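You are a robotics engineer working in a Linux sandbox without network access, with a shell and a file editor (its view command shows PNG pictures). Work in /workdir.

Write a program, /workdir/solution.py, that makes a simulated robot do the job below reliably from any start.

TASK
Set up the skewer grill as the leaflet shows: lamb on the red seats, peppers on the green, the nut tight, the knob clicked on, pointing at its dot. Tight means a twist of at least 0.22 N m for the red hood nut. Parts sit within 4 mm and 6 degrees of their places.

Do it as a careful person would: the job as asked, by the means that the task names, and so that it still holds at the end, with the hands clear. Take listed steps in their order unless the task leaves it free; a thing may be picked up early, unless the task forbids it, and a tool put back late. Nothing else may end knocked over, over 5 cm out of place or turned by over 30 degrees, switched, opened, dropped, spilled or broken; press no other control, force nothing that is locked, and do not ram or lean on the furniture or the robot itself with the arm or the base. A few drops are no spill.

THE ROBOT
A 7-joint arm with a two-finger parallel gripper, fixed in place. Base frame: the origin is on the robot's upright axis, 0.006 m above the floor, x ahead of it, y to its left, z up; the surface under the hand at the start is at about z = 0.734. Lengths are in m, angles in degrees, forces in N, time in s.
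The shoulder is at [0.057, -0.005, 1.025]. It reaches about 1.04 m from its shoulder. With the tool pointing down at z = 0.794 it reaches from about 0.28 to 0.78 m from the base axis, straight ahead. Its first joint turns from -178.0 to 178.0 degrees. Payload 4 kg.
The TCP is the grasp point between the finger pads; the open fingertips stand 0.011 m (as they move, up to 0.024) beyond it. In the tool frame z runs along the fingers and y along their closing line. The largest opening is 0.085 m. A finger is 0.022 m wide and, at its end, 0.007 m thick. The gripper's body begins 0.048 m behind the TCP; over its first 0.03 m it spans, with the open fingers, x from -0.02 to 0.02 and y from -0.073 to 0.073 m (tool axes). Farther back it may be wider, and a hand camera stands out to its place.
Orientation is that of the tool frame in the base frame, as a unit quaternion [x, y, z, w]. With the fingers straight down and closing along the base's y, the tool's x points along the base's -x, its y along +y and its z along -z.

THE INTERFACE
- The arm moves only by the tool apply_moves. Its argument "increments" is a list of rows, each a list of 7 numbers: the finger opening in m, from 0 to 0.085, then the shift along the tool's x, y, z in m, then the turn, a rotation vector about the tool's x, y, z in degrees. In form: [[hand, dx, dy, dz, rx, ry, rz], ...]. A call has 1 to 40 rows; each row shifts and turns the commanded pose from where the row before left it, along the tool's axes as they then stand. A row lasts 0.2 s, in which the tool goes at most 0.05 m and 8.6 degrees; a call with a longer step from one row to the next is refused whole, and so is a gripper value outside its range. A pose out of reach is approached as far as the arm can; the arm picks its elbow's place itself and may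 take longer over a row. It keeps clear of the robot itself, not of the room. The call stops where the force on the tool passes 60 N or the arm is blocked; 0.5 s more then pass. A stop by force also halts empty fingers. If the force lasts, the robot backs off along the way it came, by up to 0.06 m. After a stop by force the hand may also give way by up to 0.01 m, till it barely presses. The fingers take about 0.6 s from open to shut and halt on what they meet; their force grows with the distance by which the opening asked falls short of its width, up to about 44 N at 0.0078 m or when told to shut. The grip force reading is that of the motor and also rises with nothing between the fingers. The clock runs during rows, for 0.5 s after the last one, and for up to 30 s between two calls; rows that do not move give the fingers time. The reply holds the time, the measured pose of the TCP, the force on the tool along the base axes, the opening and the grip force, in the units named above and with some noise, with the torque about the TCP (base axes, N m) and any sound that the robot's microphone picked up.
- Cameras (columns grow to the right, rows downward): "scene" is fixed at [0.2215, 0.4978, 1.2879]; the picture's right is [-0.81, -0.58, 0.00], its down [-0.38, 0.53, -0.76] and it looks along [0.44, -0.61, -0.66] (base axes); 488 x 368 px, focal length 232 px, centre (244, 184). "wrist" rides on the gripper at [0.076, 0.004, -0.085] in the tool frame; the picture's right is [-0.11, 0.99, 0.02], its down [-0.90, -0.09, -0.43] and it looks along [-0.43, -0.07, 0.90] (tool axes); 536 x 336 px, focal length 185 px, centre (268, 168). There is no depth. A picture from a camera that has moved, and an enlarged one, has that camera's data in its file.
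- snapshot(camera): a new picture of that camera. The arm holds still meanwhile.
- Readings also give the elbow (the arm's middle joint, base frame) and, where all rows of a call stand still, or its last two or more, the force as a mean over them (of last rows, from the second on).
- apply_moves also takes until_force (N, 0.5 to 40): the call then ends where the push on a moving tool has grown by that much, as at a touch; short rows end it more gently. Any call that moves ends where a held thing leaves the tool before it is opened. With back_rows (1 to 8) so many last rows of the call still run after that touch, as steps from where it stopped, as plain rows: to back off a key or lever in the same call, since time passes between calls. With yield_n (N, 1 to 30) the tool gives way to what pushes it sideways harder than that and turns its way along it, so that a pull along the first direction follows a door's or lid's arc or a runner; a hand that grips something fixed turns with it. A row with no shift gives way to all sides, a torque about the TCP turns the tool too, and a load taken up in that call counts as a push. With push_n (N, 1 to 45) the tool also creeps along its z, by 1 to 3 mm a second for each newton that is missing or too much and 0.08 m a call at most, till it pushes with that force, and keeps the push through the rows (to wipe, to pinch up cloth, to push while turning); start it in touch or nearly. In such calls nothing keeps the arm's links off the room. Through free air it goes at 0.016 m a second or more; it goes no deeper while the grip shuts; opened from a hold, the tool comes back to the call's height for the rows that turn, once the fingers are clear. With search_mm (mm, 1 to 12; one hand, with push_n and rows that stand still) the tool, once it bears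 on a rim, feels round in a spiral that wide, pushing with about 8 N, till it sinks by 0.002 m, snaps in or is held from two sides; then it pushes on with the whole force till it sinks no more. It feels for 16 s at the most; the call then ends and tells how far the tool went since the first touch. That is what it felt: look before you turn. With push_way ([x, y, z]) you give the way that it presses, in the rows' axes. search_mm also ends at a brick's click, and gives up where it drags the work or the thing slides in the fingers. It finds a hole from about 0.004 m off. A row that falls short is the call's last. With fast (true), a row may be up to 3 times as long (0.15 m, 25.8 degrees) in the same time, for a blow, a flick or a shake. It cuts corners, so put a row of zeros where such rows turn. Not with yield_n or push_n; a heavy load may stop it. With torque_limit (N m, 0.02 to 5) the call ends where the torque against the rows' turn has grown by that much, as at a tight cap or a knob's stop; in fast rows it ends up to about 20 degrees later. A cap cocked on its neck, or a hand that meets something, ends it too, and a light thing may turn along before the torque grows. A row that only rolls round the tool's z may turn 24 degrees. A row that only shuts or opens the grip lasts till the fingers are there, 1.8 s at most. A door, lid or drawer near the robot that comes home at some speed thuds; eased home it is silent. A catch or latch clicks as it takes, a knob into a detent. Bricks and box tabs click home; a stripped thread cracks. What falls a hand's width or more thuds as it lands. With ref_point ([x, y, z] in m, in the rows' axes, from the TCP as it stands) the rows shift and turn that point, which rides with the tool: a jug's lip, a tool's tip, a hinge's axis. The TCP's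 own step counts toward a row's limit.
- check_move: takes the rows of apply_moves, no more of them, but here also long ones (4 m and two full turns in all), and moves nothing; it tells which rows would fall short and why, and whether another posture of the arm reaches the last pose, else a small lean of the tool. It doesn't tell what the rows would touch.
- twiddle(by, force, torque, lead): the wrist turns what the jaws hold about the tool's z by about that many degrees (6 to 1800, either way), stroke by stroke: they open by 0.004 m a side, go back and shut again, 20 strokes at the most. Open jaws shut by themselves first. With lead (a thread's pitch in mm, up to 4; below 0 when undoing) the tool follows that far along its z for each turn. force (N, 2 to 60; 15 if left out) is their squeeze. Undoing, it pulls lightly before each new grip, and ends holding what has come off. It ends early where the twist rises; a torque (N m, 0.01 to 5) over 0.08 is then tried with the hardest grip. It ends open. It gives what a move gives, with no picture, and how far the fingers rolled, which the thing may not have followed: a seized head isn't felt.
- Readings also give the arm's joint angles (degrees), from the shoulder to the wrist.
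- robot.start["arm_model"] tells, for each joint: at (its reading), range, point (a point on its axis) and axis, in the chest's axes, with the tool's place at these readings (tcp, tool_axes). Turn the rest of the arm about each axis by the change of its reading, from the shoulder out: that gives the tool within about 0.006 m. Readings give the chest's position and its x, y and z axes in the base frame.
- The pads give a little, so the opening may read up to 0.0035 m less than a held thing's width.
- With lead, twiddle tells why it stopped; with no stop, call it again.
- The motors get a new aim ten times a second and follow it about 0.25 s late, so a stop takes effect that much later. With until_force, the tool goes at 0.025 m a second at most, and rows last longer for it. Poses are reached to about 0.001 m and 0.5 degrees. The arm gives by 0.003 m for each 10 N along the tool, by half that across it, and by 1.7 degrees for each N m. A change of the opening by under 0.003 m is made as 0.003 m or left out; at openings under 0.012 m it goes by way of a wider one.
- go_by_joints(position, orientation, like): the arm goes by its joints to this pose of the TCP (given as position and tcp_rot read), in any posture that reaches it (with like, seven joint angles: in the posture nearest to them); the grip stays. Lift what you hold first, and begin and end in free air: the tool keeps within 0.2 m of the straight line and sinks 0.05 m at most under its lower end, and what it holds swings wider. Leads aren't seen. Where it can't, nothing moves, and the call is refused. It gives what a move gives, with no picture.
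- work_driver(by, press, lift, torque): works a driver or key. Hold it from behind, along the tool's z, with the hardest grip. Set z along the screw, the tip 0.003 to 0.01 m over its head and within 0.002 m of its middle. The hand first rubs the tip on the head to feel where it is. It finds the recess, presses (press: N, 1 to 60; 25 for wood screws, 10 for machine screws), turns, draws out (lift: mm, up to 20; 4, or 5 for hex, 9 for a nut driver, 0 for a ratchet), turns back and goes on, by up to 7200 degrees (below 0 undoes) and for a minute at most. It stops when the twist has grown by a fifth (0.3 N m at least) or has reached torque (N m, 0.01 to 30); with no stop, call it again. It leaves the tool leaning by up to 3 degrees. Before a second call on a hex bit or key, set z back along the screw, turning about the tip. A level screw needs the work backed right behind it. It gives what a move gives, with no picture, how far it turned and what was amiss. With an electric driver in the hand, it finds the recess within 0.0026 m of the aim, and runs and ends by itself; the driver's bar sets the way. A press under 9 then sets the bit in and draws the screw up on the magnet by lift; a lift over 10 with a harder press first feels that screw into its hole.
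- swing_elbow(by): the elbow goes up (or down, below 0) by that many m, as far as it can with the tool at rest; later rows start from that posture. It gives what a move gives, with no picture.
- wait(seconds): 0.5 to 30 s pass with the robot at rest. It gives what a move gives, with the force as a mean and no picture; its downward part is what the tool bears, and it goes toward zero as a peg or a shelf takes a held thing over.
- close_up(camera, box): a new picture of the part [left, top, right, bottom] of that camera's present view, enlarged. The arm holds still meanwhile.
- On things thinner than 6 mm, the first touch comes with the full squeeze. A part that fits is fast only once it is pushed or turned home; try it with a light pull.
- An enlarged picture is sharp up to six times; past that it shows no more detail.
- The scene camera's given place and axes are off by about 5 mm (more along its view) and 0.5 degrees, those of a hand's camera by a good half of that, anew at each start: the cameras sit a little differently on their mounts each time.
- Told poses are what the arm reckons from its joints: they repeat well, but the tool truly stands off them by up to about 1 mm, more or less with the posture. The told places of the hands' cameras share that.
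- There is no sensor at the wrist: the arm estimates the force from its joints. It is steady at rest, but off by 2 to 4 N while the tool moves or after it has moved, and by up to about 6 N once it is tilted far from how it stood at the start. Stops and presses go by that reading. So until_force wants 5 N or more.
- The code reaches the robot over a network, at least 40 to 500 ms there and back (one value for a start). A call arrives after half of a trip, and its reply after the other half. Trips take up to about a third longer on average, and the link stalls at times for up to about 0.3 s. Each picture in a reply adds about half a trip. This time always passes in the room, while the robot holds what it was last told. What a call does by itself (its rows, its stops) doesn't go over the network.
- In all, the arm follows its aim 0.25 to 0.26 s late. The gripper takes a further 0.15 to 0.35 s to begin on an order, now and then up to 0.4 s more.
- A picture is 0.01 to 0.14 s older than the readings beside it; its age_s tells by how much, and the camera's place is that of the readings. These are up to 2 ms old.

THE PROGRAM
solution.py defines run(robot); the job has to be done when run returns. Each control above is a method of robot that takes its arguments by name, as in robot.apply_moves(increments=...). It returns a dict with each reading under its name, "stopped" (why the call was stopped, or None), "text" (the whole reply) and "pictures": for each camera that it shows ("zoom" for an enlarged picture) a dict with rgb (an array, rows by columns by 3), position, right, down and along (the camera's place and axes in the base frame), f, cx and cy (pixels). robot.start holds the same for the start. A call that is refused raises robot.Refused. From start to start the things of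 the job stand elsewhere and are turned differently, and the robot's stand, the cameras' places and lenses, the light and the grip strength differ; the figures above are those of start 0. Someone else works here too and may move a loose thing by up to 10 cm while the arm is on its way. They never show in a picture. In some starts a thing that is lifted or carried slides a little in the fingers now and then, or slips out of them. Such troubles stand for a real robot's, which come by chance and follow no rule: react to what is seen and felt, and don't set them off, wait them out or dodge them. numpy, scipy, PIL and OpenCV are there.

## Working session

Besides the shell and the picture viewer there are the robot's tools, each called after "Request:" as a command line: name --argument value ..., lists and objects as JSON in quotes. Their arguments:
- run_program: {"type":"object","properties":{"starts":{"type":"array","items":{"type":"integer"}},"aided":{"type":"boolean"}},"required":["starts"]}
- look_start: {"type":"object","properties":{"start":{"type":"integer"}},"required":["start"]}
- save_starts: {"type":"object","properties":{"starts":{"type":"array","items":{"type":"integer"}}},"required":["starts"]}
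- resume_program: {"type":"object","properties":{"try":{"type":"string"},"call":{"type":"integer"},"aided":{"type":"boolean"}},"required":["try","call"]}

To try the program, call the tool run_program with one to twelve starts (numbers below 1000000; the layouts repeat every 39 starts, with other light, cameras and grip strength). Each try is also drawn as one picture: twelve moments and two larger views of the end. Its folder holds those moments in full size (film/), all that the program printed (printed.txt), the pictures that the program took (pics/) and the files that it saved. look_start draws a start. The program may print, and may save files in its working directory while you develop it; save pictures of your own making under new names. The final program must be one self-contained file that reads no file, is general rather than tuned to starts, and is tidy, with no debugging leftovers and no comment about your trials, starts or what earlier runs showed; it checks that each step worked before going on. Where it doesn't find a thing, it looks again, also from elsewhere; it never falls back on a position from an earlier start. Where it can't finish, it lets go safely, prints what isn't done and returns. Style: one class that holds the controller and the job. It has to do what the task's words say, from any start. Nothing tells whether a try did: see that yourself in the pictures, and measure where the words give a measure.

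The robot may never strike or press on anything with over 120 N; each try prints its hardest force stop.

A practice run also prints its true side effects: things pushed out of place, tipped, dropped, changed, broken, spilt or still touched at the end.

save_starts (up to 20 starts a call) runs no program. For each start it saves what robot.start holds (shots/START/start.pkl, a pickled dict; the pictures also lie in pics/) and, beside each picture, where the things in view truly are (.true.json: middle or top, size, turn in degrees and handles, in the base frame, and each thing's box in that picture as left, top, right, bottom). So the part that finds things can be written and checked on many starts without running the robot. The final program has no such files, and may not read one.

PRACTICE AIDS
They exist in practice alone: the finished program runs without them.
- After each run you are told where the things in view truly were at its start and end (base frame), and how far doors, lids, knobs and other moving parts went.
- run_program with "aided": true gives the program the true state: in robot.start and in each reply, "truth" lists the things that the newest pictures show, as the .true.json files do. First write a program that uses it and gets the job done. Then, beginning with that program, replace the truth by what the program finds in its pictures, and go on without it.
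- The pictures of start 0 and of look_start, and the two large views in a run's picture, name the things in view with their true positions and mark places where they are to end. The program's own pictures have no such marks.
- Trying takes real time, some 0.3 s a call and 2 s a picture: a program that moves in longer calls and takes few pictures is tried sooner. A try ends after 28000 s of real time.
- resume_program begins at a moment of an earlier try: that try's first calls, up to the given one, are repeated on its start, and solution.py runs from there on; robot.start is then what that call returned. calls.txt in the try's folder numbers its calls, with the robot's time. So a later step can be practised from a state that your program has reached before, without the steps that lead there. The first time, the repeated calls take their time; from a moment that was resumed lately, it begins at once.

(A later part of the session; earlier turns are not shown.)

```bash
        self.fixed, self.loose, self.unknown, self.flats = [], [], [], []
        self.places = []

    # ------------------------------------------------------------ what is where

    def fitted(self):
        return [carried(place.part, self.grill.origin, self.grill.axes) for place in self.places if place.part]

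    def things(self, but=None):
        return [part for part in [self.grill] * bool(self.grill) + self.fixed + self.fitted() + self.loose
                if part is not but]

    def solids(self, but=None):
        return self.unknown + [solid for part in [self.table] * bool(self.table) + self.things(but)
                               for solid in solids_of(part)]

    def hand(self):
        """The hand and what it holds as balls in the tool frame."""
        return np.vstack([finger_balls(self.gap), self.body] + ([hull_balls(self.held)] if self.held else []))

    # ------------------------------------------------------------ moving

    def read(self, reply):
        self.reply = reply
        self.joints = np.array(reply['joint angles'])
        turned, shift = arm_error(joint_lines(self.arm, self.joints), self.errors[6:])
        self.position = turned @ reply['position'] + shift
        self.axes = turned @ Rotation.from_quat(reply['tcp_rot']).as_matrix()
        self.gap = reply['finger_gap']
        return reply

    def rows(self, steps, **options):
        """Runs rows of shift and turn; tells whether they ran to their end."""
        reply = self.read(self.robot.apply_moves(
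            increments=[[float(self.opening), *map(float, step)] for step in steps], **options))
        if reply['stopped'] or 'push_n' in options:
            self.aim = (self.position, self.axes)
        return not reply['stopped']

    def move(self, position, axes=None, speed=0.1, **options):
        """A straight move of the tool; tells whether it got there."""
        start, now = self.aim
        axes = now if axes is None else axes
        turn = rotation_vector(now.T @ axes)
        count = int(max(norm(position - start) / (0.2 * speed), norm(turn) / 5)) + 1
        steps = [np.append((position - start) @ now @ rotation(turn * i / count), turn) / count for i in range(count)]
        self.aim = (position, axes)
        return all(self.rows(steps[first:first + 40], **options) for first in range(0, count, 40))

    def feel_to(self, position, axes=None):
        """A straight move that is slow at its end and stops at a touch; tells whether it got there."""
        way = position - self.aim[0]
        return ((norm(way) < 0.016 or self.move(position - 0.012 * unit(way), axes, 0.025, until_force=TOUCH))
                and self.move(position, axes, 0.01, until_force=TOUCH))

    def set_fingers(self, opening):
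        self.opening = min(opening, OPEN)
        self.rows(np.zeros((1, 6)))

    def posture_clearance(self, joints, balls, solids):
        """The gap of the hand and the forearm to the solids in each posture."""
        positions, axes, elbow, wrist = forward(self.arm, joints)
        forearm = ball_row((0, 0, 0), (0, 0, 0.315), 0.065)
        return np.minimum(clearance(balls, positions, axes, solids),
                          clearance(forearm, wrist, frame(elbow - wrist), solids))

    def raised(self, joints):
        """Postures like the given one, with the tool higher up and, where need be, nearer."""
        position, axes, _, _ = forward(self.arm, joints)
        found = [joints]
        for rise in (0.06, 0.13, 0.21, 0.3, 0.4):
            places = position + rise * Z - np.outer(np.arange(0, 0.22, 0.03), unit(position * (X + Y)))
            options = inverse(self.arm, places, np.array([axes] * len(places)), joints[2])
            if joints[5] < 0:
                options = wrap(options * [1, 1, 1, 1, 1, -1, 1] + [0, 0, 0, 0, 180, 0, 180])
            good = np.isfinite(strain(self.arm, options)) & (np.abs(options - joints).max(1) < 120)
            found += list(options[good][:1])
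        return found

    def route(self, goal):
        """Postures by which the arm gets to a goal posture without touching anything."""
        balls, solids = self.hand(), self.solids()
        ends = np.array([self.joints, goal])
        end_gaps, end_places = self.posture_clearance(ends, balls, solids), forward(self.arm, ends)[0]

        @functools.cache
        def free(a, b):
            way = np.linspace(a, b, int(norm(np.subtract(a, b) * LEVERS) / 4) + 4)[1:-1]
            away = norm(forward(self.arm, way)[0][:, None] - end_places)
            needed = np.minimum(np.min(end_gaps - 0.3 * np.abs(end_gaps) - MM + 0.15 * away, 1), 0.028)
            return np.all(self.posture_clearance(way, balls, solids) >= needed)

        pairs = list(itertools.product(self.raised(self.joints), self.raised(goal)))
        paths = [[self.joints, a, b, goal] for a, b in pairs]
        for a, b in pairs:
            tucked = np.array([(a[0] + b[0]) / 2, 5, 0, 65, 0, 80, (a[6] + b[6]) / 2])
            paths.append([self.joints, a, tucked, b, goal])
        for path in sorted(paths, key=lambda path: norm(np.diff(path, axis=0) * LEVERS).sum()):
            if all(free(tuple(a), tuple(b)) for a, b in itertools.pairwise(path) if a is not b):
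                return [b for a, b in itertools.pairwise(path) if a is not b]
        raise RuntimeError('the arm has no free way')

    def swing_to(self, joints, position, axes, depth=0):
        """One move by the joints; one that the robot refuses is made in halves."""
        turned, shift = arm_error(joint_lines(self.arm, joints), self.errors[6:])
        try:
            self.read(self.robot.go_by_joints(position=((position - shift) @ turned).tolist(), like=joints.tolist(),
                                              orientation=Rotation.from_matrix(turned.T @ axes).as_quat().tolist()))
        except self.robot.Refused as refusal:
            if depth == 2:
                raise RuntimeError(f'the arm cannot go there: {refusal}') from refusal
            half = (self.joints + joints) / 2
            self.swing_to(half, *forward(self.arm, half)[:2], depth + 1)
            self.swing_to(joints, position, axes, depth + 1)
        self.aim = (position, axes)
        if self.reply['stopped']:
            self.aim = (self.position, self.axes)
            raise RuntimeError(f'the arm was stopped: {self.reply["stopped"]}')

    def travel(self, joints, position, axes):
        for via in self.route(joints)[:-1]:
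            self.swing_to(via, *forward(self.arm, via)[:2])
        self.swing_to(joints, position, axes)

    def best_posture(self, stops, axes, costs):
        """Of several straight paths through 'stops' (stops x paths), the cheapest and how to begin it."""
        kept = np.argsort(costs)[:min(np.isfinite(costs).sum(), 1500 // len(stops))]
        if not len(kept):
            return Record(cost=np.inf)
        joints = np.array([postures(self.arm, stop[kept], axes[kept]) for stop in stops])
        swept = np.nan_to_num(np.abs(np.diff(joints, axis=0, prepend=joints[:1])).max((0, 3)))
        costs = (costs[kept] + strain(self.arm, joints).max(0) + (swept / 45) ** 4
                 + np.nan_to_num(np.abs(joints[0] - self.joints).max(-1)) / 200)
        posture, path = np.unravel_index(np.argsort(costs, axis=None)[:30], costs.shape)
        gaps = self.posture_clearance(np.nan_to_num(joints[:, posture, path]).reshape(-1, 7), self.body[:1], self.solids())
        costs = np.where(gaps.reshape(len(stops), -1).min(0) > 0.005, costs[posture, path], np.inf)
        best = costs.argmin()
        index = kept[path[best]]
        return Record(cost=costs[best], index=index, joints=joints[0, posture[best], path[best]],
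                      stops=stops[:, index], axes=axes[index])

    # ------------------------------------------------------------ looking

    def shoot(self, points, grain):
        """A picture that holds the points, tiled from close-ups so that a pixel spans about 'grain' (mm)."""
        size = np.array(self.camera.rgb.shape[1::-1], float)
        pixels, depth = project(self.camera, (points - self.position) @ self.axes)
        low, high = np.clip(pixels.min(0), 0, size - 1), np.clip(pixels.max(0) + 1, 1, size)
        zoom = np.clip(depth.mean() / self.camera.f / (grain * MM), 1, 6)
        tiles = np.clip(np.ceil((high - low) * zoom / size - 0.25), 1, 2)
        zoom = min(np.min(tiles * size / (high - low)), 6)
        tiles = np.minimum(tiles, np.floor(zoom + 0.25))
        step = size / max(zoom, tiles.max())
        corner = np.clip((low + high - tiles * step) / 2, 0, np.maximum(size - tiles * step, 0))
        pictures = [[self.robot.close_up(camera='wrist', box=[*map(float, at), *map(float, np.minimum(at + step, size))])
                     ['pictures']['zoom'] for at in (corner + step * (column, row) for column in range(int(tiles[0])))]
                    for row in range(int(tiles[1]))]
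        view = corrected(view_of(pictures[0][0], joint_lines(self.arm, self.joints)), self.errors)
        view.rgb = joined([joined([np.float32(picture['rgb']) for picture in row], 1) for row in pictures], 0)
        view.distance = depth.mean()
        position, axes = self.tool_in(view)
        balls = np.vstack([finger_balls(self.gap), self.body[:3]])
        view.free = outside_balls(view, position + balls[:, :3] @ axes.T, balls[:, 3] + MM)
        self.palette = self.palette or palette_of(view, spread_over(points.mean(0), 0.33, 0.008))
        return classify(prepare(view), self.palette)

    def tool_in(self, view):
        axes = view.axes @ self.camera.axes.T
        return view.eye - axes @ self.camera.eye, axes

    def settle(self):
        return self.read(self.robot.wait(seconds=0.5))

    def face(self, target, azimuth, lean, distance, roll=None, sight=(-0.14, 0, 1)):
        """Brings the camera to see a target, as nearly as can be from the given side (0: the robot's)."""
        azimuths, leans, spins, scales = grid(turns(12), np.arange(5, 62, 8), turns(12), (1, 1.25))
        ways, bearing = direction(azimuths + azimuth_of(target), leans), azimuth_of(target)
        axes = frame(-ways, direction(bearing)) @ about(Z, spins) @ frame(np.array(sight), X).T
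        positions = target + ways * (distance * scales)[:, None] - axes @ self.camera.eye
        costs = angle_between(ways, direction(bearing + 180 + azimuth, lean)) / 5 + 10 * (scales - 1)
        if roll is not None:
            costs += angle_between(axes[:, :, 1], direction(bearing - 90 + roll)) / 15
        costs[clearance(self.hand(), positions, axes, self.solids()) < 0.028] = np.inf
        plan = self.best_posture(positions[None], axes, costs)
        if np.isinf(plan.cost):
            raise RuntimeError('there is no place to look from')
        self.travel(plan.joints, plan.stops[0], plan.axes)
        self.settle()

    def look(self, centre, radius, grain, *stance, **options):
        self.face(centre, *stance, **options)
        return self.shoot(centre + radius * direction(turns(12)), grain)

E
cat > src/60_survey.py <<'E'
    def sight_grill(self, view):
        """The grill as one picture shows it, or None."""
        seen = refine([view], refine([view], self.grill, (), (6, 6, 10, 0, 0, 3)))
        if seen.score < 0.45:
            seen = refine([view], find_grill([view], self.grill.origin, 0.15, self.grill.scale))
        return seen if seen.score > 0.45 and trace(view, seen)[3].mean() > 0.35 else None

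    def get_bearings(self):
        """Finds grill, leaflet and table in a picture from high up, and gives that picture."""
        for bearing in (12, 40, -15, 25, 0):
            centre = 0.58 * direction(bearing) + TABLE_HEIGHT * Z
            self.grill, self.palette = None, None
            self.unknown = [box(centre + 0.3 * X, np.eye(3), (0.6, 1.5, 0.26))]
            view = self.look(centre, 0.6, 1.4, 0, 15, 0.6, 0)
            seen = refine([view], find_grill([view], centre, 0.4, 1.0))
            if seen.score > 0.45:
                scale = (view.eye[2] - TABLE_HEIGHT) / (view.eye[2] - seen.origin[2])
                self.grill = thing(GRILL, view.eye + scale * (seen.origin - view.eye), seen.axes, scale)
                self.fixed = [find_leaflet([view], self.grill.origin)]
                self.table = find_table([view], self.fixed[0])
                self.unknown = [box(self.table.origin, self.table.axes, (0.47, 0.6, 0.17)),
                                cylinder(self.grill.origin, Z, 0.11, 0, 0.22)]
                return view
        raise RuntimeError('the grill was not found')

    def measure_grill(self, views):
        """Calibrates on the grill from these and further pictures; leaves out those from before it was moved."""
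        sightings = [(view, seen) for view in views if (seen := self.sight_grill(view))]
        for _ in range(3):
            for stance in ((0, 35, 0.3, 0), (-90, 32, 0.34, 90), (90, 32, 0.34, -90), (0, 15, 0.42, 160)):
                view = self.look(middle_of(self.grill), 0.13, 0.5, *stance)
                if seen := self.sight_grill(view):
                    sightings.append((view, seen))
                    self.grill = changed(seen, origin=np.append(seen.origin[:2], self.grill.origin[2]))
            while len(sightings) >= 5:
                errors, grill = calibrate(sightings, self.grill)
                if all(edge_score([corrected(view, errors)], grill) > 0.7 * seen.score for view, seen in sightings):
                    self.errors, self.grill = errors, changed(grill, score=np.median([seen.score for _, seen in sightings]))
                    self.camera = corrected(self.camera, errors)
                    return
                del sightings[0]
        raise RuntimeError('the grill could not be measured')

    def pictures_of(self, centre, radius, twist=0):
        """Three pictures of a part of the table from different sides."""
        distance = 0.2 + 0.9 * radius
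        return [self.look(centre + 0.03 * Z, radius, 3.2 * radius, azimuth + twist, lean, distance, 0 if radius > 0.2 else None)
                for azimuth, lean in ((-55, 32), (180, 8), (55, 32))]

    def sweep(self, twist=0):
        return [view for side in (0.29, -0.29)
                for view in self.pictures_of(in_room(self.table, (-0.19, side, 0)), 0.33, twist)]

    def missing(self, kind):
        return kind.count - sum(part.kind is kind for part in self.things() + [self.held] * bool(self.held))

    def detect(self, views, centre, radius):
        """Adds the missing parts that the pictures show on a disc of the table."""
        centre = np.append(centre[:2], self.grill.origin[2])
        for kind in (LAMB, PEPPER, HOOD, GUARD, NUT, KNOB, CUP):
            if self.missing(kind):
                found = find_parts(views, kind, self.grill.scale, centre, radius, self.things(), self.missing(kind))
                self.loose += [changed(part, views=best_views(views, middle_of(part))) for part in found]

    def survey(self):
        """Finds the grill and all parts, and calibrates the camera on the way."""
        views = [self.get_bearings()] + self.sweep()
        self.measure_grill(views)
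        views = [corrected(view, self.errors) for view in views]
        leaflet = find_leaflet(views, self.grill.origin)
        self.table = find_table(views, leaflet)
        self.fixed = [leaflet, find_board(views, self.grill.origin, self.grill.scale)]
        self.detect(views[1:], in_room(self.table, (-0.19, 0, 0)), 0.62)
        self.flats = [part.origin for part in self.loose if part.kind in (CUP, HOOD) and part.axes[2, 2] > 0.998]
        self.unknown = []
        view = self.shoot(corners(middle_of(self.grill), 0.11), 0.8)
        colours = sample(view.colours, project(view, in_room(self.grill, GRILL.paint[:48, :3]))[0]).reshape(6, 8, -1)
        redness = (colours[..., RED] - colours[..., GREEN]).mean(1)
        steps = ([(CUP, seat + 40 * Z) for seat in SEATS], [(GUARD, 40 * Z)],
                 [(LAMB if red > np.median(redness) else PEPPER, seat + 44 * Z) for seat, red in zip(SEATS, redness)],
                 [(HOOD, 188 * Z)], [(NUT, 228 * Z)], [(KNOB, 127 * X + 30 * Z)])
        self.places = [Record(step=step, kind=kind, origin=origin * MM, part=None)
                       for step, places in enumerate(steps) for kind, origin in places]

    def search(self, centre, radius):
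        """Looks anew at a part of the table: forgets what is gone from there and finds what is missing."""
        views = self.pictures_of(np.append(centre[:2], self.grill.origin[2]), radius + 0.04, next(self.twists))
        self.loose = [part for part in self.loose if norm((middle_of(part) - centre)[:2]) > radius]
        self.detect(views, centre, radius + 0.04)

E
cat > src/70_job.py <<'E'
    # ------------------------------------------------------------ planning

    def crowding(self, gap, stops, axes, but=None):
        """For each path of the hand, the cost of coming near things; infinite where it would hit one."""
        solids = self.solids(but)
        floors = [solid for solid in solids if not solid.round and solid.half[:2].min() > 0.1]
        others = [solid for solid in solids if not any(solid is floor for floor in floors)]
        way = np.concatenate([np.linspace(a, b, int(norm(b - a).max() / 0.03) + 2)[1:]
                              for a, b in itertools.pairwise(stops)] + [stops[:1]])
        poses = way.reshape(-1, 3), np.tile(axes, (len(way), 1, 1))
        costs = 0
        for balls, group, least, ample in ((finger_balls(gap), floors, -2, 2), (finger_balls(gap), others, -4, 7),
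                                           (self.body, solids, 3, 22)):
            gaps = clearance(balls, *poses, group, ample * MM).reshape(len(way), -1).min(0) / MM
            costs = costs + np.where(gaps > least, 14 * ramp(gaps, ample, least) ** 3, np.inf)
        return costs

    def plan_pick(self, part, hold):
        """The best way to take a loose part with a hold: stand-off, grip and lifted place."""
        poses = [part]
        if part.kind is GUARD:
            poses.append(placed(GUARD, middle_of(part), part.axes @ about(X, 180), part.scale))
        spins = about(Z, turns(24 if part.kind.round else 1))
        level = about(Z, azimuth_of(part.axes[2]) * part.kind.round)
        axes = np.concatenate([pose.axes @ about(Z, azimuth_of(pose.axes[2]) * part.kind.round) @ spins @ hold.axes.T
                               for pose in poses])
        positions = np.repeat([pose.origin for pose in poses], len(spins), 0) - axes @ hold.origin
        positions, axes = positions[axes[:, 2, 2] < -0.15], axes[axes[:, 2, 2] < -0.15]
        if not len(axes):
            return Record(cost=np.inf)
        up = part.axes[:, 2] if part.axes[2, 2] > 0.97 else Z
        stops = np.array([positions - 0.065 * axes[..., 2], positions, positions + 0.065 * up])
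        costs = self.crowding(hold.width + 2 * FINGER_ROOM, stops, axes, part) + 3 * np.abs(axes[:, 2, 1])
        return changed(self.best_posture(stops, axes, costs + hold.grip.cost), part=part, hold=hold)

    def plan_put(self, hold, origins, part_axes, rise):
        """The best way to set a held part down in one of several poses: hover, release and stand-off."""
        axes = part_axes @ hold.axes.T
        positions = origins - axes @ hold.origin
        stops = np.array([positions + rise * Z, positions, positions - 0.055 * axes[..., 2]])
        costs = self.crowding(hold.width + 8 * MM, stops, axes, getattr(hold, 'source', None))
        if hold.kind in (LAMB, PEPPER):
            sight = ball_row(hold.origin + 0.02 * unit(self.camera.eye - hold.origin), self.camera.eye, 0.006)
            costs += 3 * (clearance(sight, stops[0], axes, self.solids()) < 0)
        return self.best_posture(stops, axes, costs)

    def plan_fit(self, hold, place):
        axes = self.grill.axes @ about(Z, turns(24) if hold.kind.round else [180])
        return self.plan_put(hold, in_room(self.grill, place.origin), axes, (hold.kind.entry * hold.scale + 12) * MM)

    def burden(self, part):
        """The cost of what a part would drag along when it is lifted."""
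        depths = [max(clash(changed(part, origin=part.origin + rise * Z), other) for rise in (0.012, 0.025, 0.04))
                  for other in self.loose if other is not part]
        return np.maximum(np.array(depths) / MM - 2, 0).sum()

    def plan_step(self, places):
        """Which part to take next and how, and its place; None for that where it must be regripped first."""
        place = max((place for place in places if any(part.kind is place.kind for part in self.loose)),
                    key=lambda place: norm(in_room(self.grill, place.origin)), default=None)
        plans = []
        for kind in {place.kind.name: place.kind for place in places}.values():
            parts = [part for part in self.loose if part.kind is kind]
            place = max((place for place in places if place.kind is kind), key=lambda place: norm(in_room(self.grill, place.origin)[:2]))
            nearness = -20 * norm(in_room(self.grill, place.origin)[:2])
            for grip in kind.grips if parts else ():
                fit = self.plan_fit(holding(parts[0], grip), place).cost if grip.final else np.inf
                plans += [Record(cost=min(fit, REGRIP) + nearness + self.burden(part), part=part, grip=grip,
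                                 place=place if fit < REGRIP else None) for part in parts]
        best = Record(cost=np.inf)
        for plan in sorted(plans, key=lambda plan: plan.cost + plan.grip.cost):
            if plan.cost + plan.grip.cost + 0.5 < best.cost:
                pick = self.plan_pick(plan.part, holding(plan.part, plan.grip))
                if plan.cost + pick.cost < best.cost:
                    best = changed(pick, cost=plan.cost + pick.cost, place=plan.place)
        if np.isinf(best.cost):
            raise RuntimeError(f'no {places[0].kind.name} can be gripped')
        return best

    # ------------------------------------------------------------ taking and setting down

    def still_there(self, view, part):
        others = self.things(part)
        return trace(view, part, others)[3].mean() < 0.6 or edge_score([view], part, others) > 0.2

    def take(self, plan):
        """Goes to a part, makes sure where it lies, grips and lifts it."""
        part, hold = plan.part, plan.hold
        self.travel(plan.joints, plan.stops[0], plan.axes)
        self.set_fingers(hold.width + 2 * FINGER_ROOM)
        others = self.things(part)
        view = self.shoot(corners(middle_of(part), 0.1), 0.45)
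        seen = refine(part.views + [view], part, others, leeway(part.kind, 1.5))
        self.note('pregrasp', seen.score, edge_score([view], seen, others), (middle_of(seen) - middle_of(part)) / MM)
        if edge_score([view], seen, others) < 0.3 or not all(self.still_there(view, other) for other in self.loose):
            self.doubts.append((middle_of(part), 0.14))
            raise RuntimeError(f'things near the {part.kind.name} have moved')
        turned = seen.axes @ part.axes.T
        position, axes = seen.origin + turned @ (plan.stops[1] - part.origin), turned @ plan.axes
        self.move(position - 0.045 * axes[:, 2], axes)
        if not self.feel_to(position):
            self.move(self.position - 2 * MM * axes[:, 2], axes)
        short = norm(self.position - position)
        if short < 6 * MM:
            self.set_fingers(0)
        if short >= 6 * MM or abs(self.gap - hold.width + 1.5 * MM) > 3.5 * MM:
            self.set_fingers(hold.width + 2 * FINGER_ROOM)
            self.move(plan.stops[0])
            self.doubts.append((middle_of(part), 0.14))
            raise RuntimeError(f'the {part.kind.name} was not gripped')
        self.loose = [other for other in self.loose if other is not part]
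        self.held = changed(hold, origin=hold.origin + (position - self.position) @ self.axes * (X + Z), gap=self.gap)
        self.move(self.aim[0] + plan.stops[2] - plan.stops[1], speed=0.06)
        self.settle()
        self.check_hold()

    def check_hold(self):
        """Looks how the held part sits in the fingers."""
        held = self.held
        if self.gap < held.gap - 4 * MM:
            raise RuntimeError(f'the {held.kind.name} slipped out')
        balls = hull_balls(carried(held, self.position, self.axes))
        view = self.shoot(np.vstack([corners(ball[:3], ball[3] + 0.012) for ball in balls]), 0.3)
        position, axes = self.tool_in(view)
        pivoted = changed(carried(held, position, axes), kind=changed(held.kind, middle=held.grip.height * Z))
        for spread in ((3, 0.7, 3, 1, 5, 1), (1.5, 0.5, 1.5, 0.7, 2, 0.7)):
            pivoted = refine([view], pivoted, self.things(), spread, axes)
        self.held = changed(relative(pivoted, position, axes), kind=held.kind)
        self.note('hold', pivoted.score, (self.held.origin - held.origin) / MM, rotation_vector(self.held.axes @ held.axes.T))

    def assembly(self):
        """The grill with the parts that sit firmly on it, as one shape."""
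        pieces = [changed(piece, at=piece.at + place.origin) for place in self.places
                  if place.part and place.kind in (CUP, GUARD, HOOD) for piece in place.kind.shape]
        return changed(self.grill, kind=changed(GRILL, shape=GRILL.shape + GRILL_DETAILS + pieces, paint=np.zeros((0, 7))))

    def check_grill(self, around):
        """Makes sure that the grill stands where it did."""
        view = self.shoot(corners(around, 0.09), 0.45)
        others = [part for part in self.fitted() if part.kind not in (CUP, GUARD, HOOD)]
        others += [carried(self.held, *self.tool_in(view))] if self.held else []
        seen = refine([view], self.assembly(), others, (1, 1, 0, 0, 0, 0.3))
        self.note('grill', seen.score, (seen.origin - self.grill.origin) / MM, rotation_vector(seen.axes @ self.grill.axes.T)[2])
        if seen.score > 0.3:
            self.grill = changed(self.grill, origin=seen.origin, axes=seen.axes)
        return view

    def over(self, place, rise):
        """The tool pose that holds the part upright at a height over its place."""
        axes = self.aim[1]
        if self.held.kind.round:
            axes = swing(axes @ self.held.axes[:, 2], Z) @ axes
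        else:
            axes = self.grill.axes @ about(Z, 180) @ self.held.axes.T
        return in_room(self.grill, place.origin) + rise * Z - axes @ self.held.origin, axes

    def height_over(self, place):
        return (carried(self.held, self.position, self.axes).origin - in_room(self.grill, place.origin))[2]

    def line_up(self, place):
        """Brings the held part right over its place, by sight."""
        plan = self.plan_fit(self.held, place)
        if np.isinf(plan.cost):
            raise RuntimeError(f'the {place.kind.name} cannot be fitted as it is held')
        self.travel(plan.joints, plan.stops[0], plan.axes)
        self.settle()
        self.check_hold()
        self.check_grill(in_room(self.grill, place.origin))
        entry = place.kind.entry * self.grill.scale * MM
        self.move(*self.over(place, entry + 6 * MM), speed=0.03)
        self.settle()
        miss = in_room(self.grill, place.origin) - carried(self.held, self.position, self.axes).origin
        self.note('miss', miss / MM)
        return self.aim[0] + miss

    def let_go(self):
        self.set_fingers(self.held.width + 8 * MM)
        self.held = None
        self.move(self.aim[0] - 0.055 * self.aim[1][:, 2], speed=0.06)
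        self.settle()

    def fit(self, place):
        goal = self.line_up(place)
        self.feel_to(goal - 6 * MM * Z)
        self.note('height', self.height_over(place) / MM)
        if place.kind in (NUT, KNOB):
            raise KeyboardInterrupt
        if self.height_over(place) > 4 * MM:
            raise KeyboardInterrupt
        self.let_go()
        target = thing(place.kind, in_room(self.grill, place.origin), self.grill.axes @ about(Z, 180), self.grill.scale)
        view = self.check_grill(middle_of(target))
        seen = refine([view], target, self.things(), leeway(place.kind, 1.5))
        self.note('placed', seen.score, (seen.origin - target.origin) / MM, angle_between(seen.axes[:, 2], Z))
        place.part = relative(target, self.grill.origin, self.grill.axes)

    def step(self):
        step = min(place.step for place in self.places if not place.part)
        plan = self.plan_step([place for place in self.places if place.step == step and not place.part])
        self.note('PLAN', plan.part.kind.name, plan.part.origin, plan.cost, plan.place and plan.place.origin, plan.hold.axes[:, 2], plan.joints)
        if not plan.place:
            raise KeyboardInterrupt
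        self.take(plan)
        self.fit(plan.place)

E
sed -i 's/^SQUARE = 20/SQUARE = 20\nTOUCH = 6\nFINGER_ROOM = 0.006\nREGRIP = 12\nTABLE_HEIGHT = 0.74\nLEVERS = np.array([3, 3, 2, 2, 1, 1, 0.5])/' src/00_head.py
sed -i 's/        self.places = \[\]/        self.places, self.doubts = [], []\n        self.twists = itertools.cycle((0, 35, -35))/' src/50_arm.py
cat > dev/trace.py <<'E'

# ---- development tail: logging, pictures and state
import pickle,time,traceback,os
np.set_printoptions(precision=3,suppress=True,linewidth=220,legacy='1.25')
def crop(v,parts,p,size=.1,px=200,others=()):
    z=px/(size*pixels_per_metre(v,p)); u=project(v,p)[0]; M=np.array([[z,0,px/2-z*u[0]],[0,z,px/2-z*u[1]]])
    im=cv2.warpAffine(np.float32(v.rgb),M,(px,px),flags=cv2.INTER_CUBIC); im=np.uint8(np.clip(im*min(2.5,235/(np.percentile(im,98)+1)),0,255))[...,::-1].copy()
    for part in parts:
        _,u,_,seen=trace(v,part,[o for o in others if o is not part])
        for x,y in np.rint(u[seen]*z+M[:,2]).astype(int):
            if 0<=x<px and 0<=y<px: im[y,x]=(255,255,0)
    return im
KINDS={k.name:k for k in (GRILL,TABLE,LEAFLET,BOARD,CUP,GUARD,HOOD,LAMB,PEPPER,NUT,KNOB)}
class Pk(pickle.Pickler):
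    def persistent_id(s,o):
        if type(o) is Record:
            if KINDS.get(getattr(o,'name',0)) is o: return ('kind',o.name)
            if hasattr(o,'file'): return ('view',o.file,o.eye,o.axes)
def read_view(f):
    v=pickle.load(open(f,'rb')); v.rgb=np.float32(cv2.imdecode(v.rgb,1)); v.free=np.float32(cv2.imdecode(v.free,0)); v.file=f; return classify(prepare(v),v.palette)
class Up(pickle.Unpickler):
    def __init__(s,f): super().__init__(open(f,'rb')); s.dir=os.path.dirname(f); s.c={}
    def persistent_load(s,i):
        if i[0]=='kind': return KINDS[i[1]]
        f=os.path.join(s.dir,i[1])
        if f not in s.c: s.c[f]=read_view(f)
        return changed(s.c[f],eye=i[2],axes=i[3])
class Spy:
    def __init__(s,robot,L): s.r=robot; s.n=0; s.L=L; s.start=robot.start; s.Refused=robot.Refused; s.T=open('texts.txt','w')
    def __getattr__(s,name):
        def f(**kw):
            s.n+=1
            try: r=getattr(s.r,name)(**kw)
            except s.Refused as e: print('   REFUSED',s.n,name,e,kw.get('like') and np.round(kw['like']),file=s.L,flush=True); raise
            extra={k:v for k,v in r.items() if k not in('time_s','position','tcp_rot','force','torque','finger_gap','finger_force','joint angles','elbow','chest position','chest axes','text','pictures','truth') and v is not None and 'mean' not in k}
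            if name!='close_up':
                print('#',s.n,name,{k:(v if k!='increments' else (len(v),np.round(v[0],4).tolist())) for k,v in kw.items() if k not in('like','orientation')},'\n',r['text'],file=s.T,flush=True)
                if extra: print('   call',s.n,name,extra,'F',r.get('force'),file=s.L,flush=True)
            return r
        return f
def start_job(robot,state=None):
    L=open('log.txt','w'); t0=time.time(); spy=Spy(robot,L); J=GrillJob; G=globals(); last={}
    def note(s,*a): print('%.0f/%.0f #%d'%(time.time()-t0,s.reply['time_s'],spy.n),*[round(x,2) if isinstance(x,float) else x.round(1) if isinstance(x,np.ndarray) and np.abs(x).max()>1 else x for x in a],file=L,flush=True)
    def save(s): Pk(open('state%04d.pkl'%spy.n,'wb')).dump({k:v for k,v in vars(s).items() if k not in('robot','twists')}); s.note('state saved')
    J.note=note; J.save=save; shoot=J.shoot; ref=refine
    def shoot2(s,*a):
        v=shoot(s,*a); f='view%04d.pkl'%spy.n
        w=Record(**{k:x for k,x in vars(v).items() if k not in('tones','edges','fields','colours')}); w.palette=s.palette
        w.rgb=cv2.imencode('.png',np.uint8(np.clip(v.rgb+.5,0,255)))[1]; w.free=cv2.imencode('.png',np.uint8(v.free))[1]
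        pickle.dump(w,open(f,'wb')); v.file=f; last['v']=v; last['i']=0; return v
    def refine2(views,part,others=(),*a,**k):
        p=ref(views,part,others,*a,**k)
        if views and views[-1] is last.get('v') and last['i']<6:
            Pk(open('fit%04d_%d.pkl'%(spy.n,last['i']),'wb')).dump((views,changed(part,views=0),[changed(o,views=0) for o in others],a,k,changed(p,views=0))); last['i']+=1
        return p
    J.shoot=shoot2; G['refine']=refine2
    if state:
        j=J.__new__(J); vars(j).update(Up(state).load()); j.robot=spy; j.twists=itertools.cycle((0,35,-35)); spy.n=int(state[-8:-4])
    else: j=J(spy)
    return j,L
E
cat > dev/go.py <<'E'
def run(robot):
    j,L=start_job(robot,STATE)
    try:
        if not STATE:
            j.survey(); j.note('errors',j.errors,j.grill.origin,j.grill.scale,j.grill.score,j.table.score)
            for p in j.things(): j.note(p.kind.name,p.score,middle_of(p),p.axes[:,2])
        while True:
            j.save(); j.step()
    except BaseException: traceback.print_exc(file=L); j.save()
    L.close()
E
cat > dv.sh <<'E'
#!/bin/bash
# ./dv.sh tail.py [state]
cd /workdir; if [ -n "$2" ]; then echo "STATE='/workdir/$2'" > dev/_s.py; else echo "STATE=None" > dev/_s.py; fi; ./mk.sh dev/trace.py dev/_s.py $1
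E
chmod +x dv.sh; ./dv.sh dev/go.py; python3 -m pyflakes main.py 2>&1 | head
```

```text
python3.13: No module named pyflakes
```

Request:
run_program --starts '[0,2]'

```text
start 0: the program ran to its end; ended at 80 s after 46 calls; force stops 0; side effects: none; picture: runs/009_start0/film.png
truly, at the start (base frame, m): skewer grill middle [0.521, 0.03, 0.852], turned -107.0 degrees; drip cup middle [0.497, 0.352, 0.759], turned 123.0 degrees; drip cup middle [0.457, 0.277, 0.756], turned -84.0 degrees; drip cup middle [0.51, 0.171, 0.759], turned 109.0 degrees; drip cup middle [0.638, 0.31, 0.759], turned -11.0 degrees; drip cup middle [0.572, 0.265, 0.759], turned -74.0 degrees; drip cup middle [0.571, 0.164, 0.759], turned 69.0 degrees; lamb skewer middle [0.622, -0.175, 0.822], turned -106.0 degrees; pepper skewer middle [0.584, -0.312, 0.822], turned -133.0 degrees; lamb skewer middle [0.589, -0.209, 0.822], turned -110.0 degrees; pepper skewer middle [0.499, -0.303, 0.762], turned 7.0 degrees; lamb skewer middle [0.655, -0.293, 0.75], turned 20.0 degrees; pepper skewer middle [0.682, -0.395, 0.751], turned -77.0 degrees; heater guard middle [0.809, 0.316, 0.801], turned -164.0 degrees; grill hood middle [0.362, -0.246, 0.76], turned 12.0 degrees; red hood nut middle [0.764, 0.164, 0.745], turned 103.0 degrees
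truly, at the end (base frame, m): skewer grill middle [0.521, 0.03, 0.852], turned -107.0 degrees; drip cup middle [0.497, 0.352, 0.759], turned 123.0 degrees; drip cup middle [0.457, 0.277, 0.756], turned -84.0 degrees; drip cup middle [0.51, 0.171, 0.759], turned 109.0 degrees; drip cup middle [0.638, 0.31, 0.759], turned -11.0 degrees; drip cup middle [0.572, 0.265, 0.759], turned -74.0 degrees; drip cup middle [0.571, 0.164, 0.759], turned 69.0 degrees; lamb skewer middle [0.622, -0.175, 0.822], turned -106.0 degrees; pepper skewer middle [0.584, -0.312, 0.822], turned -133.0 degrees; lamb skewer middle [0.589, -0.209, 0.822], turned -110.0 degrees; pepper skewer middle [0.499, -0.303, 0.762], turned 7.0 degrees; lamb skewer middle [0.655, -0.293, 0.75], turned 20.0 degrees; pepper skewer middle [0.682, -0.395, 0.751], turned -77.0 degrees; heater guard middle [0.809, 0.316, 0.801], turned -164.0 degrees; grill hood middle [0.362, -0.246, 0.76], turned 12.0 degrees; red hood nut middle [0.764, 0.164, 0.745], turned 103.0 degrees

start 2: the program ran to its end; ended at 92 s after 52 calls; force stops 0; side effects: none; picture: runs/009_start2/film.png
truly, at the start (base frame, m): skewer grill middle [0.51, 0.054, 0.857], turned -106.0 degrees; drip cup middle [0.443, 0.442, 0.774], turned -111.0 degrees; drip cup middle [0.39, 0.333, 0.763], turned 115.0 degrees; drip cup middle [0.432, 0.254, 0.774], turned -145.0 degrees; drip cup middle [0.544, 0.409, 0.774], turned -113.0 degrees; drip cup middle [0.507, 0.304, 0.774], turned 58.0 degrees; drip cup middle [0.518, 0.213, 0.774], turned -40.0 degrees; lamb skewer middle [0.563, -0.097, 0.829], turned -87.0 degrees; pepper skewer middle [0.569, -0.226, 0.829], turned -87.0 degrees; lamb skewer middle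 [0.512, -0.168, 0.773], turned -12.0 degrees; pepper skewer middle [0.511, -0.259, 0.774], turned -22.0 degrees; lamb skewer middle [0.567, -0.183, 0.829], turned -87.0 degrees; pepper skewer middle [0.533, -0.359, 0.769], turned 105.0 degrees; heater guard middle [0.698, 0.365, 0.821], turned -32.0 degrees; grill hood middle [0.357, -0.204, 0.772], turned -66.0 degrees; red hood nut middle [0.622, 0.277, 0.77], turned 103.0 degrees
truly, at the end (base frame, m): skewer grill middle [0.51, 0.054, 0.857], turned -106.0 degrees; drip cup middle [0.443, 0.442, 0.774], turned -111.0 degrees; drip cup middle [0.39, 0.333, 0.763], turned 115.0 degrees; drip cup middle [0.432, 0.254, 0.774], turned -145.0 degrees; drip cup middle [0.544, 0.409, 0.774], turned -113.0 degrees; drip cup middle [0.507, 0.304, 0.774], turned 58.0 degrees; drip cup middle [0.518, 0.213, 0.774], turned -40.0 degrees; lamb skewer middle [0.563, -0.097, 0.829], turned -87.0 degrees; pepper skewer middle [0.569, -0.226, 0.829], turned -87.0 degrees; lamb skewer middle [0.512, -0.168, 0.773], turned -12.0 degrees; pepper skewer middle [0.511, -0.259, 0.774], turned -22.0 degrees; lamb skewer middle [0.567, -0.183, 0.829], turned -87.0 degrees; pepper skewer middle [0.533, -0.359, 0.769], turned 105.0 degrees; heater guard middle [0.698, 0.365, 0.821], turned -32.0 degrees; grill hood middle [0.357, -0.204, 0.772], turned -66.0 degrees; red hood nut middle [0.622, 0.277, 0.77], turned 103.0 degrees
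```

```bash
cd /workdir && ls && ls runs | tail -8 && cat runs/009_start0/log.txt | tail -40; cat runs/009_start2/log.txt | tail -30; wc -l src/*.py dev/*.py
```

```text
__pycache__
base.py
dev
dv.sh
main.py
mk.sh
pics
runs
shots
solution.py
src
start0
tools.py
v
008_start3
008_start35
008_start37
008_start38
008_start6
008_start8
009_start0
009_start2
Traceback (most recent call last):
  File "solution.py", line 1613, in run
    j.survey(); j.note('errors',j.errors,j.grill.origin,j.grill.scale,j.grill.score,j.table.score)
    ~~~~~~~~^^
  File "solution.py", line 1326, in survey
    self.flats = [part.origin for part in self.loose if part.kind in (CUP, HOOD) and part.axes[2, 2] > 0.998]
                                                        ^^^^^^^^^^^^^^^^^^^^^^^^
ValueError: operands could not be broadcast together with shapes (0,7) (109,7) 
120/80 #46 state saved
Traceback (most recent call last):
  File "solution.py", line 1613, in run
    j.survey(); j.note('errors',j.errors,j.grill.origin,j.grill.scale,j.grill.score,j.table.score)
    ~~~~~~~~^^
  File "solution.py", line 1326, in survey
    self.flats = [part.origin for part in self.loose if part.kind in (CUP, HOOD) and part.axes[2, 2] > 0.998]
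                                                        ^^^^^^^^^^^^^^^^^^^^^^^^
ValueError: operands could not be broadcast together with shapes (0,7) (109,7) 
107/92 #52 state saved
    28 src/00_head.py
   238 src/10_geometry.py
   128 src/20_pictures.py
    89 src/30_shapes.py
   143 src/35_parts.py
    96 src/40_fit.py
   297 src/45_search.py
   233 src/50_arm.py
    90 src/60_survey.py
   205 src/70_job.py
     1 dev/_s.py
    75 dev/common.py
     9 dev/draw.py
    10 dev/go.py
    20 dev/m2.py
    14 dev/m3.py
     9 dev/m4.py
    22 dev/m5.py
    14 dev/m6.py
    27 dev/m_grill.py
    21 dev/mkcal.py
    31 dev/survey.py
    23 dev/t_all.py
    12 dev/t_ik.py
    12 dev/t_k.py
    20 dev/t_sk.py
    60 dev/trace.py
     4 dev/v1.py
    17 dev/v2.py
    13 dev/v3.py
    18 dev/v4.py
    16 dev/v5.py
     4 dev/v6.py
    10 dev/v7.py
  2009 total
```

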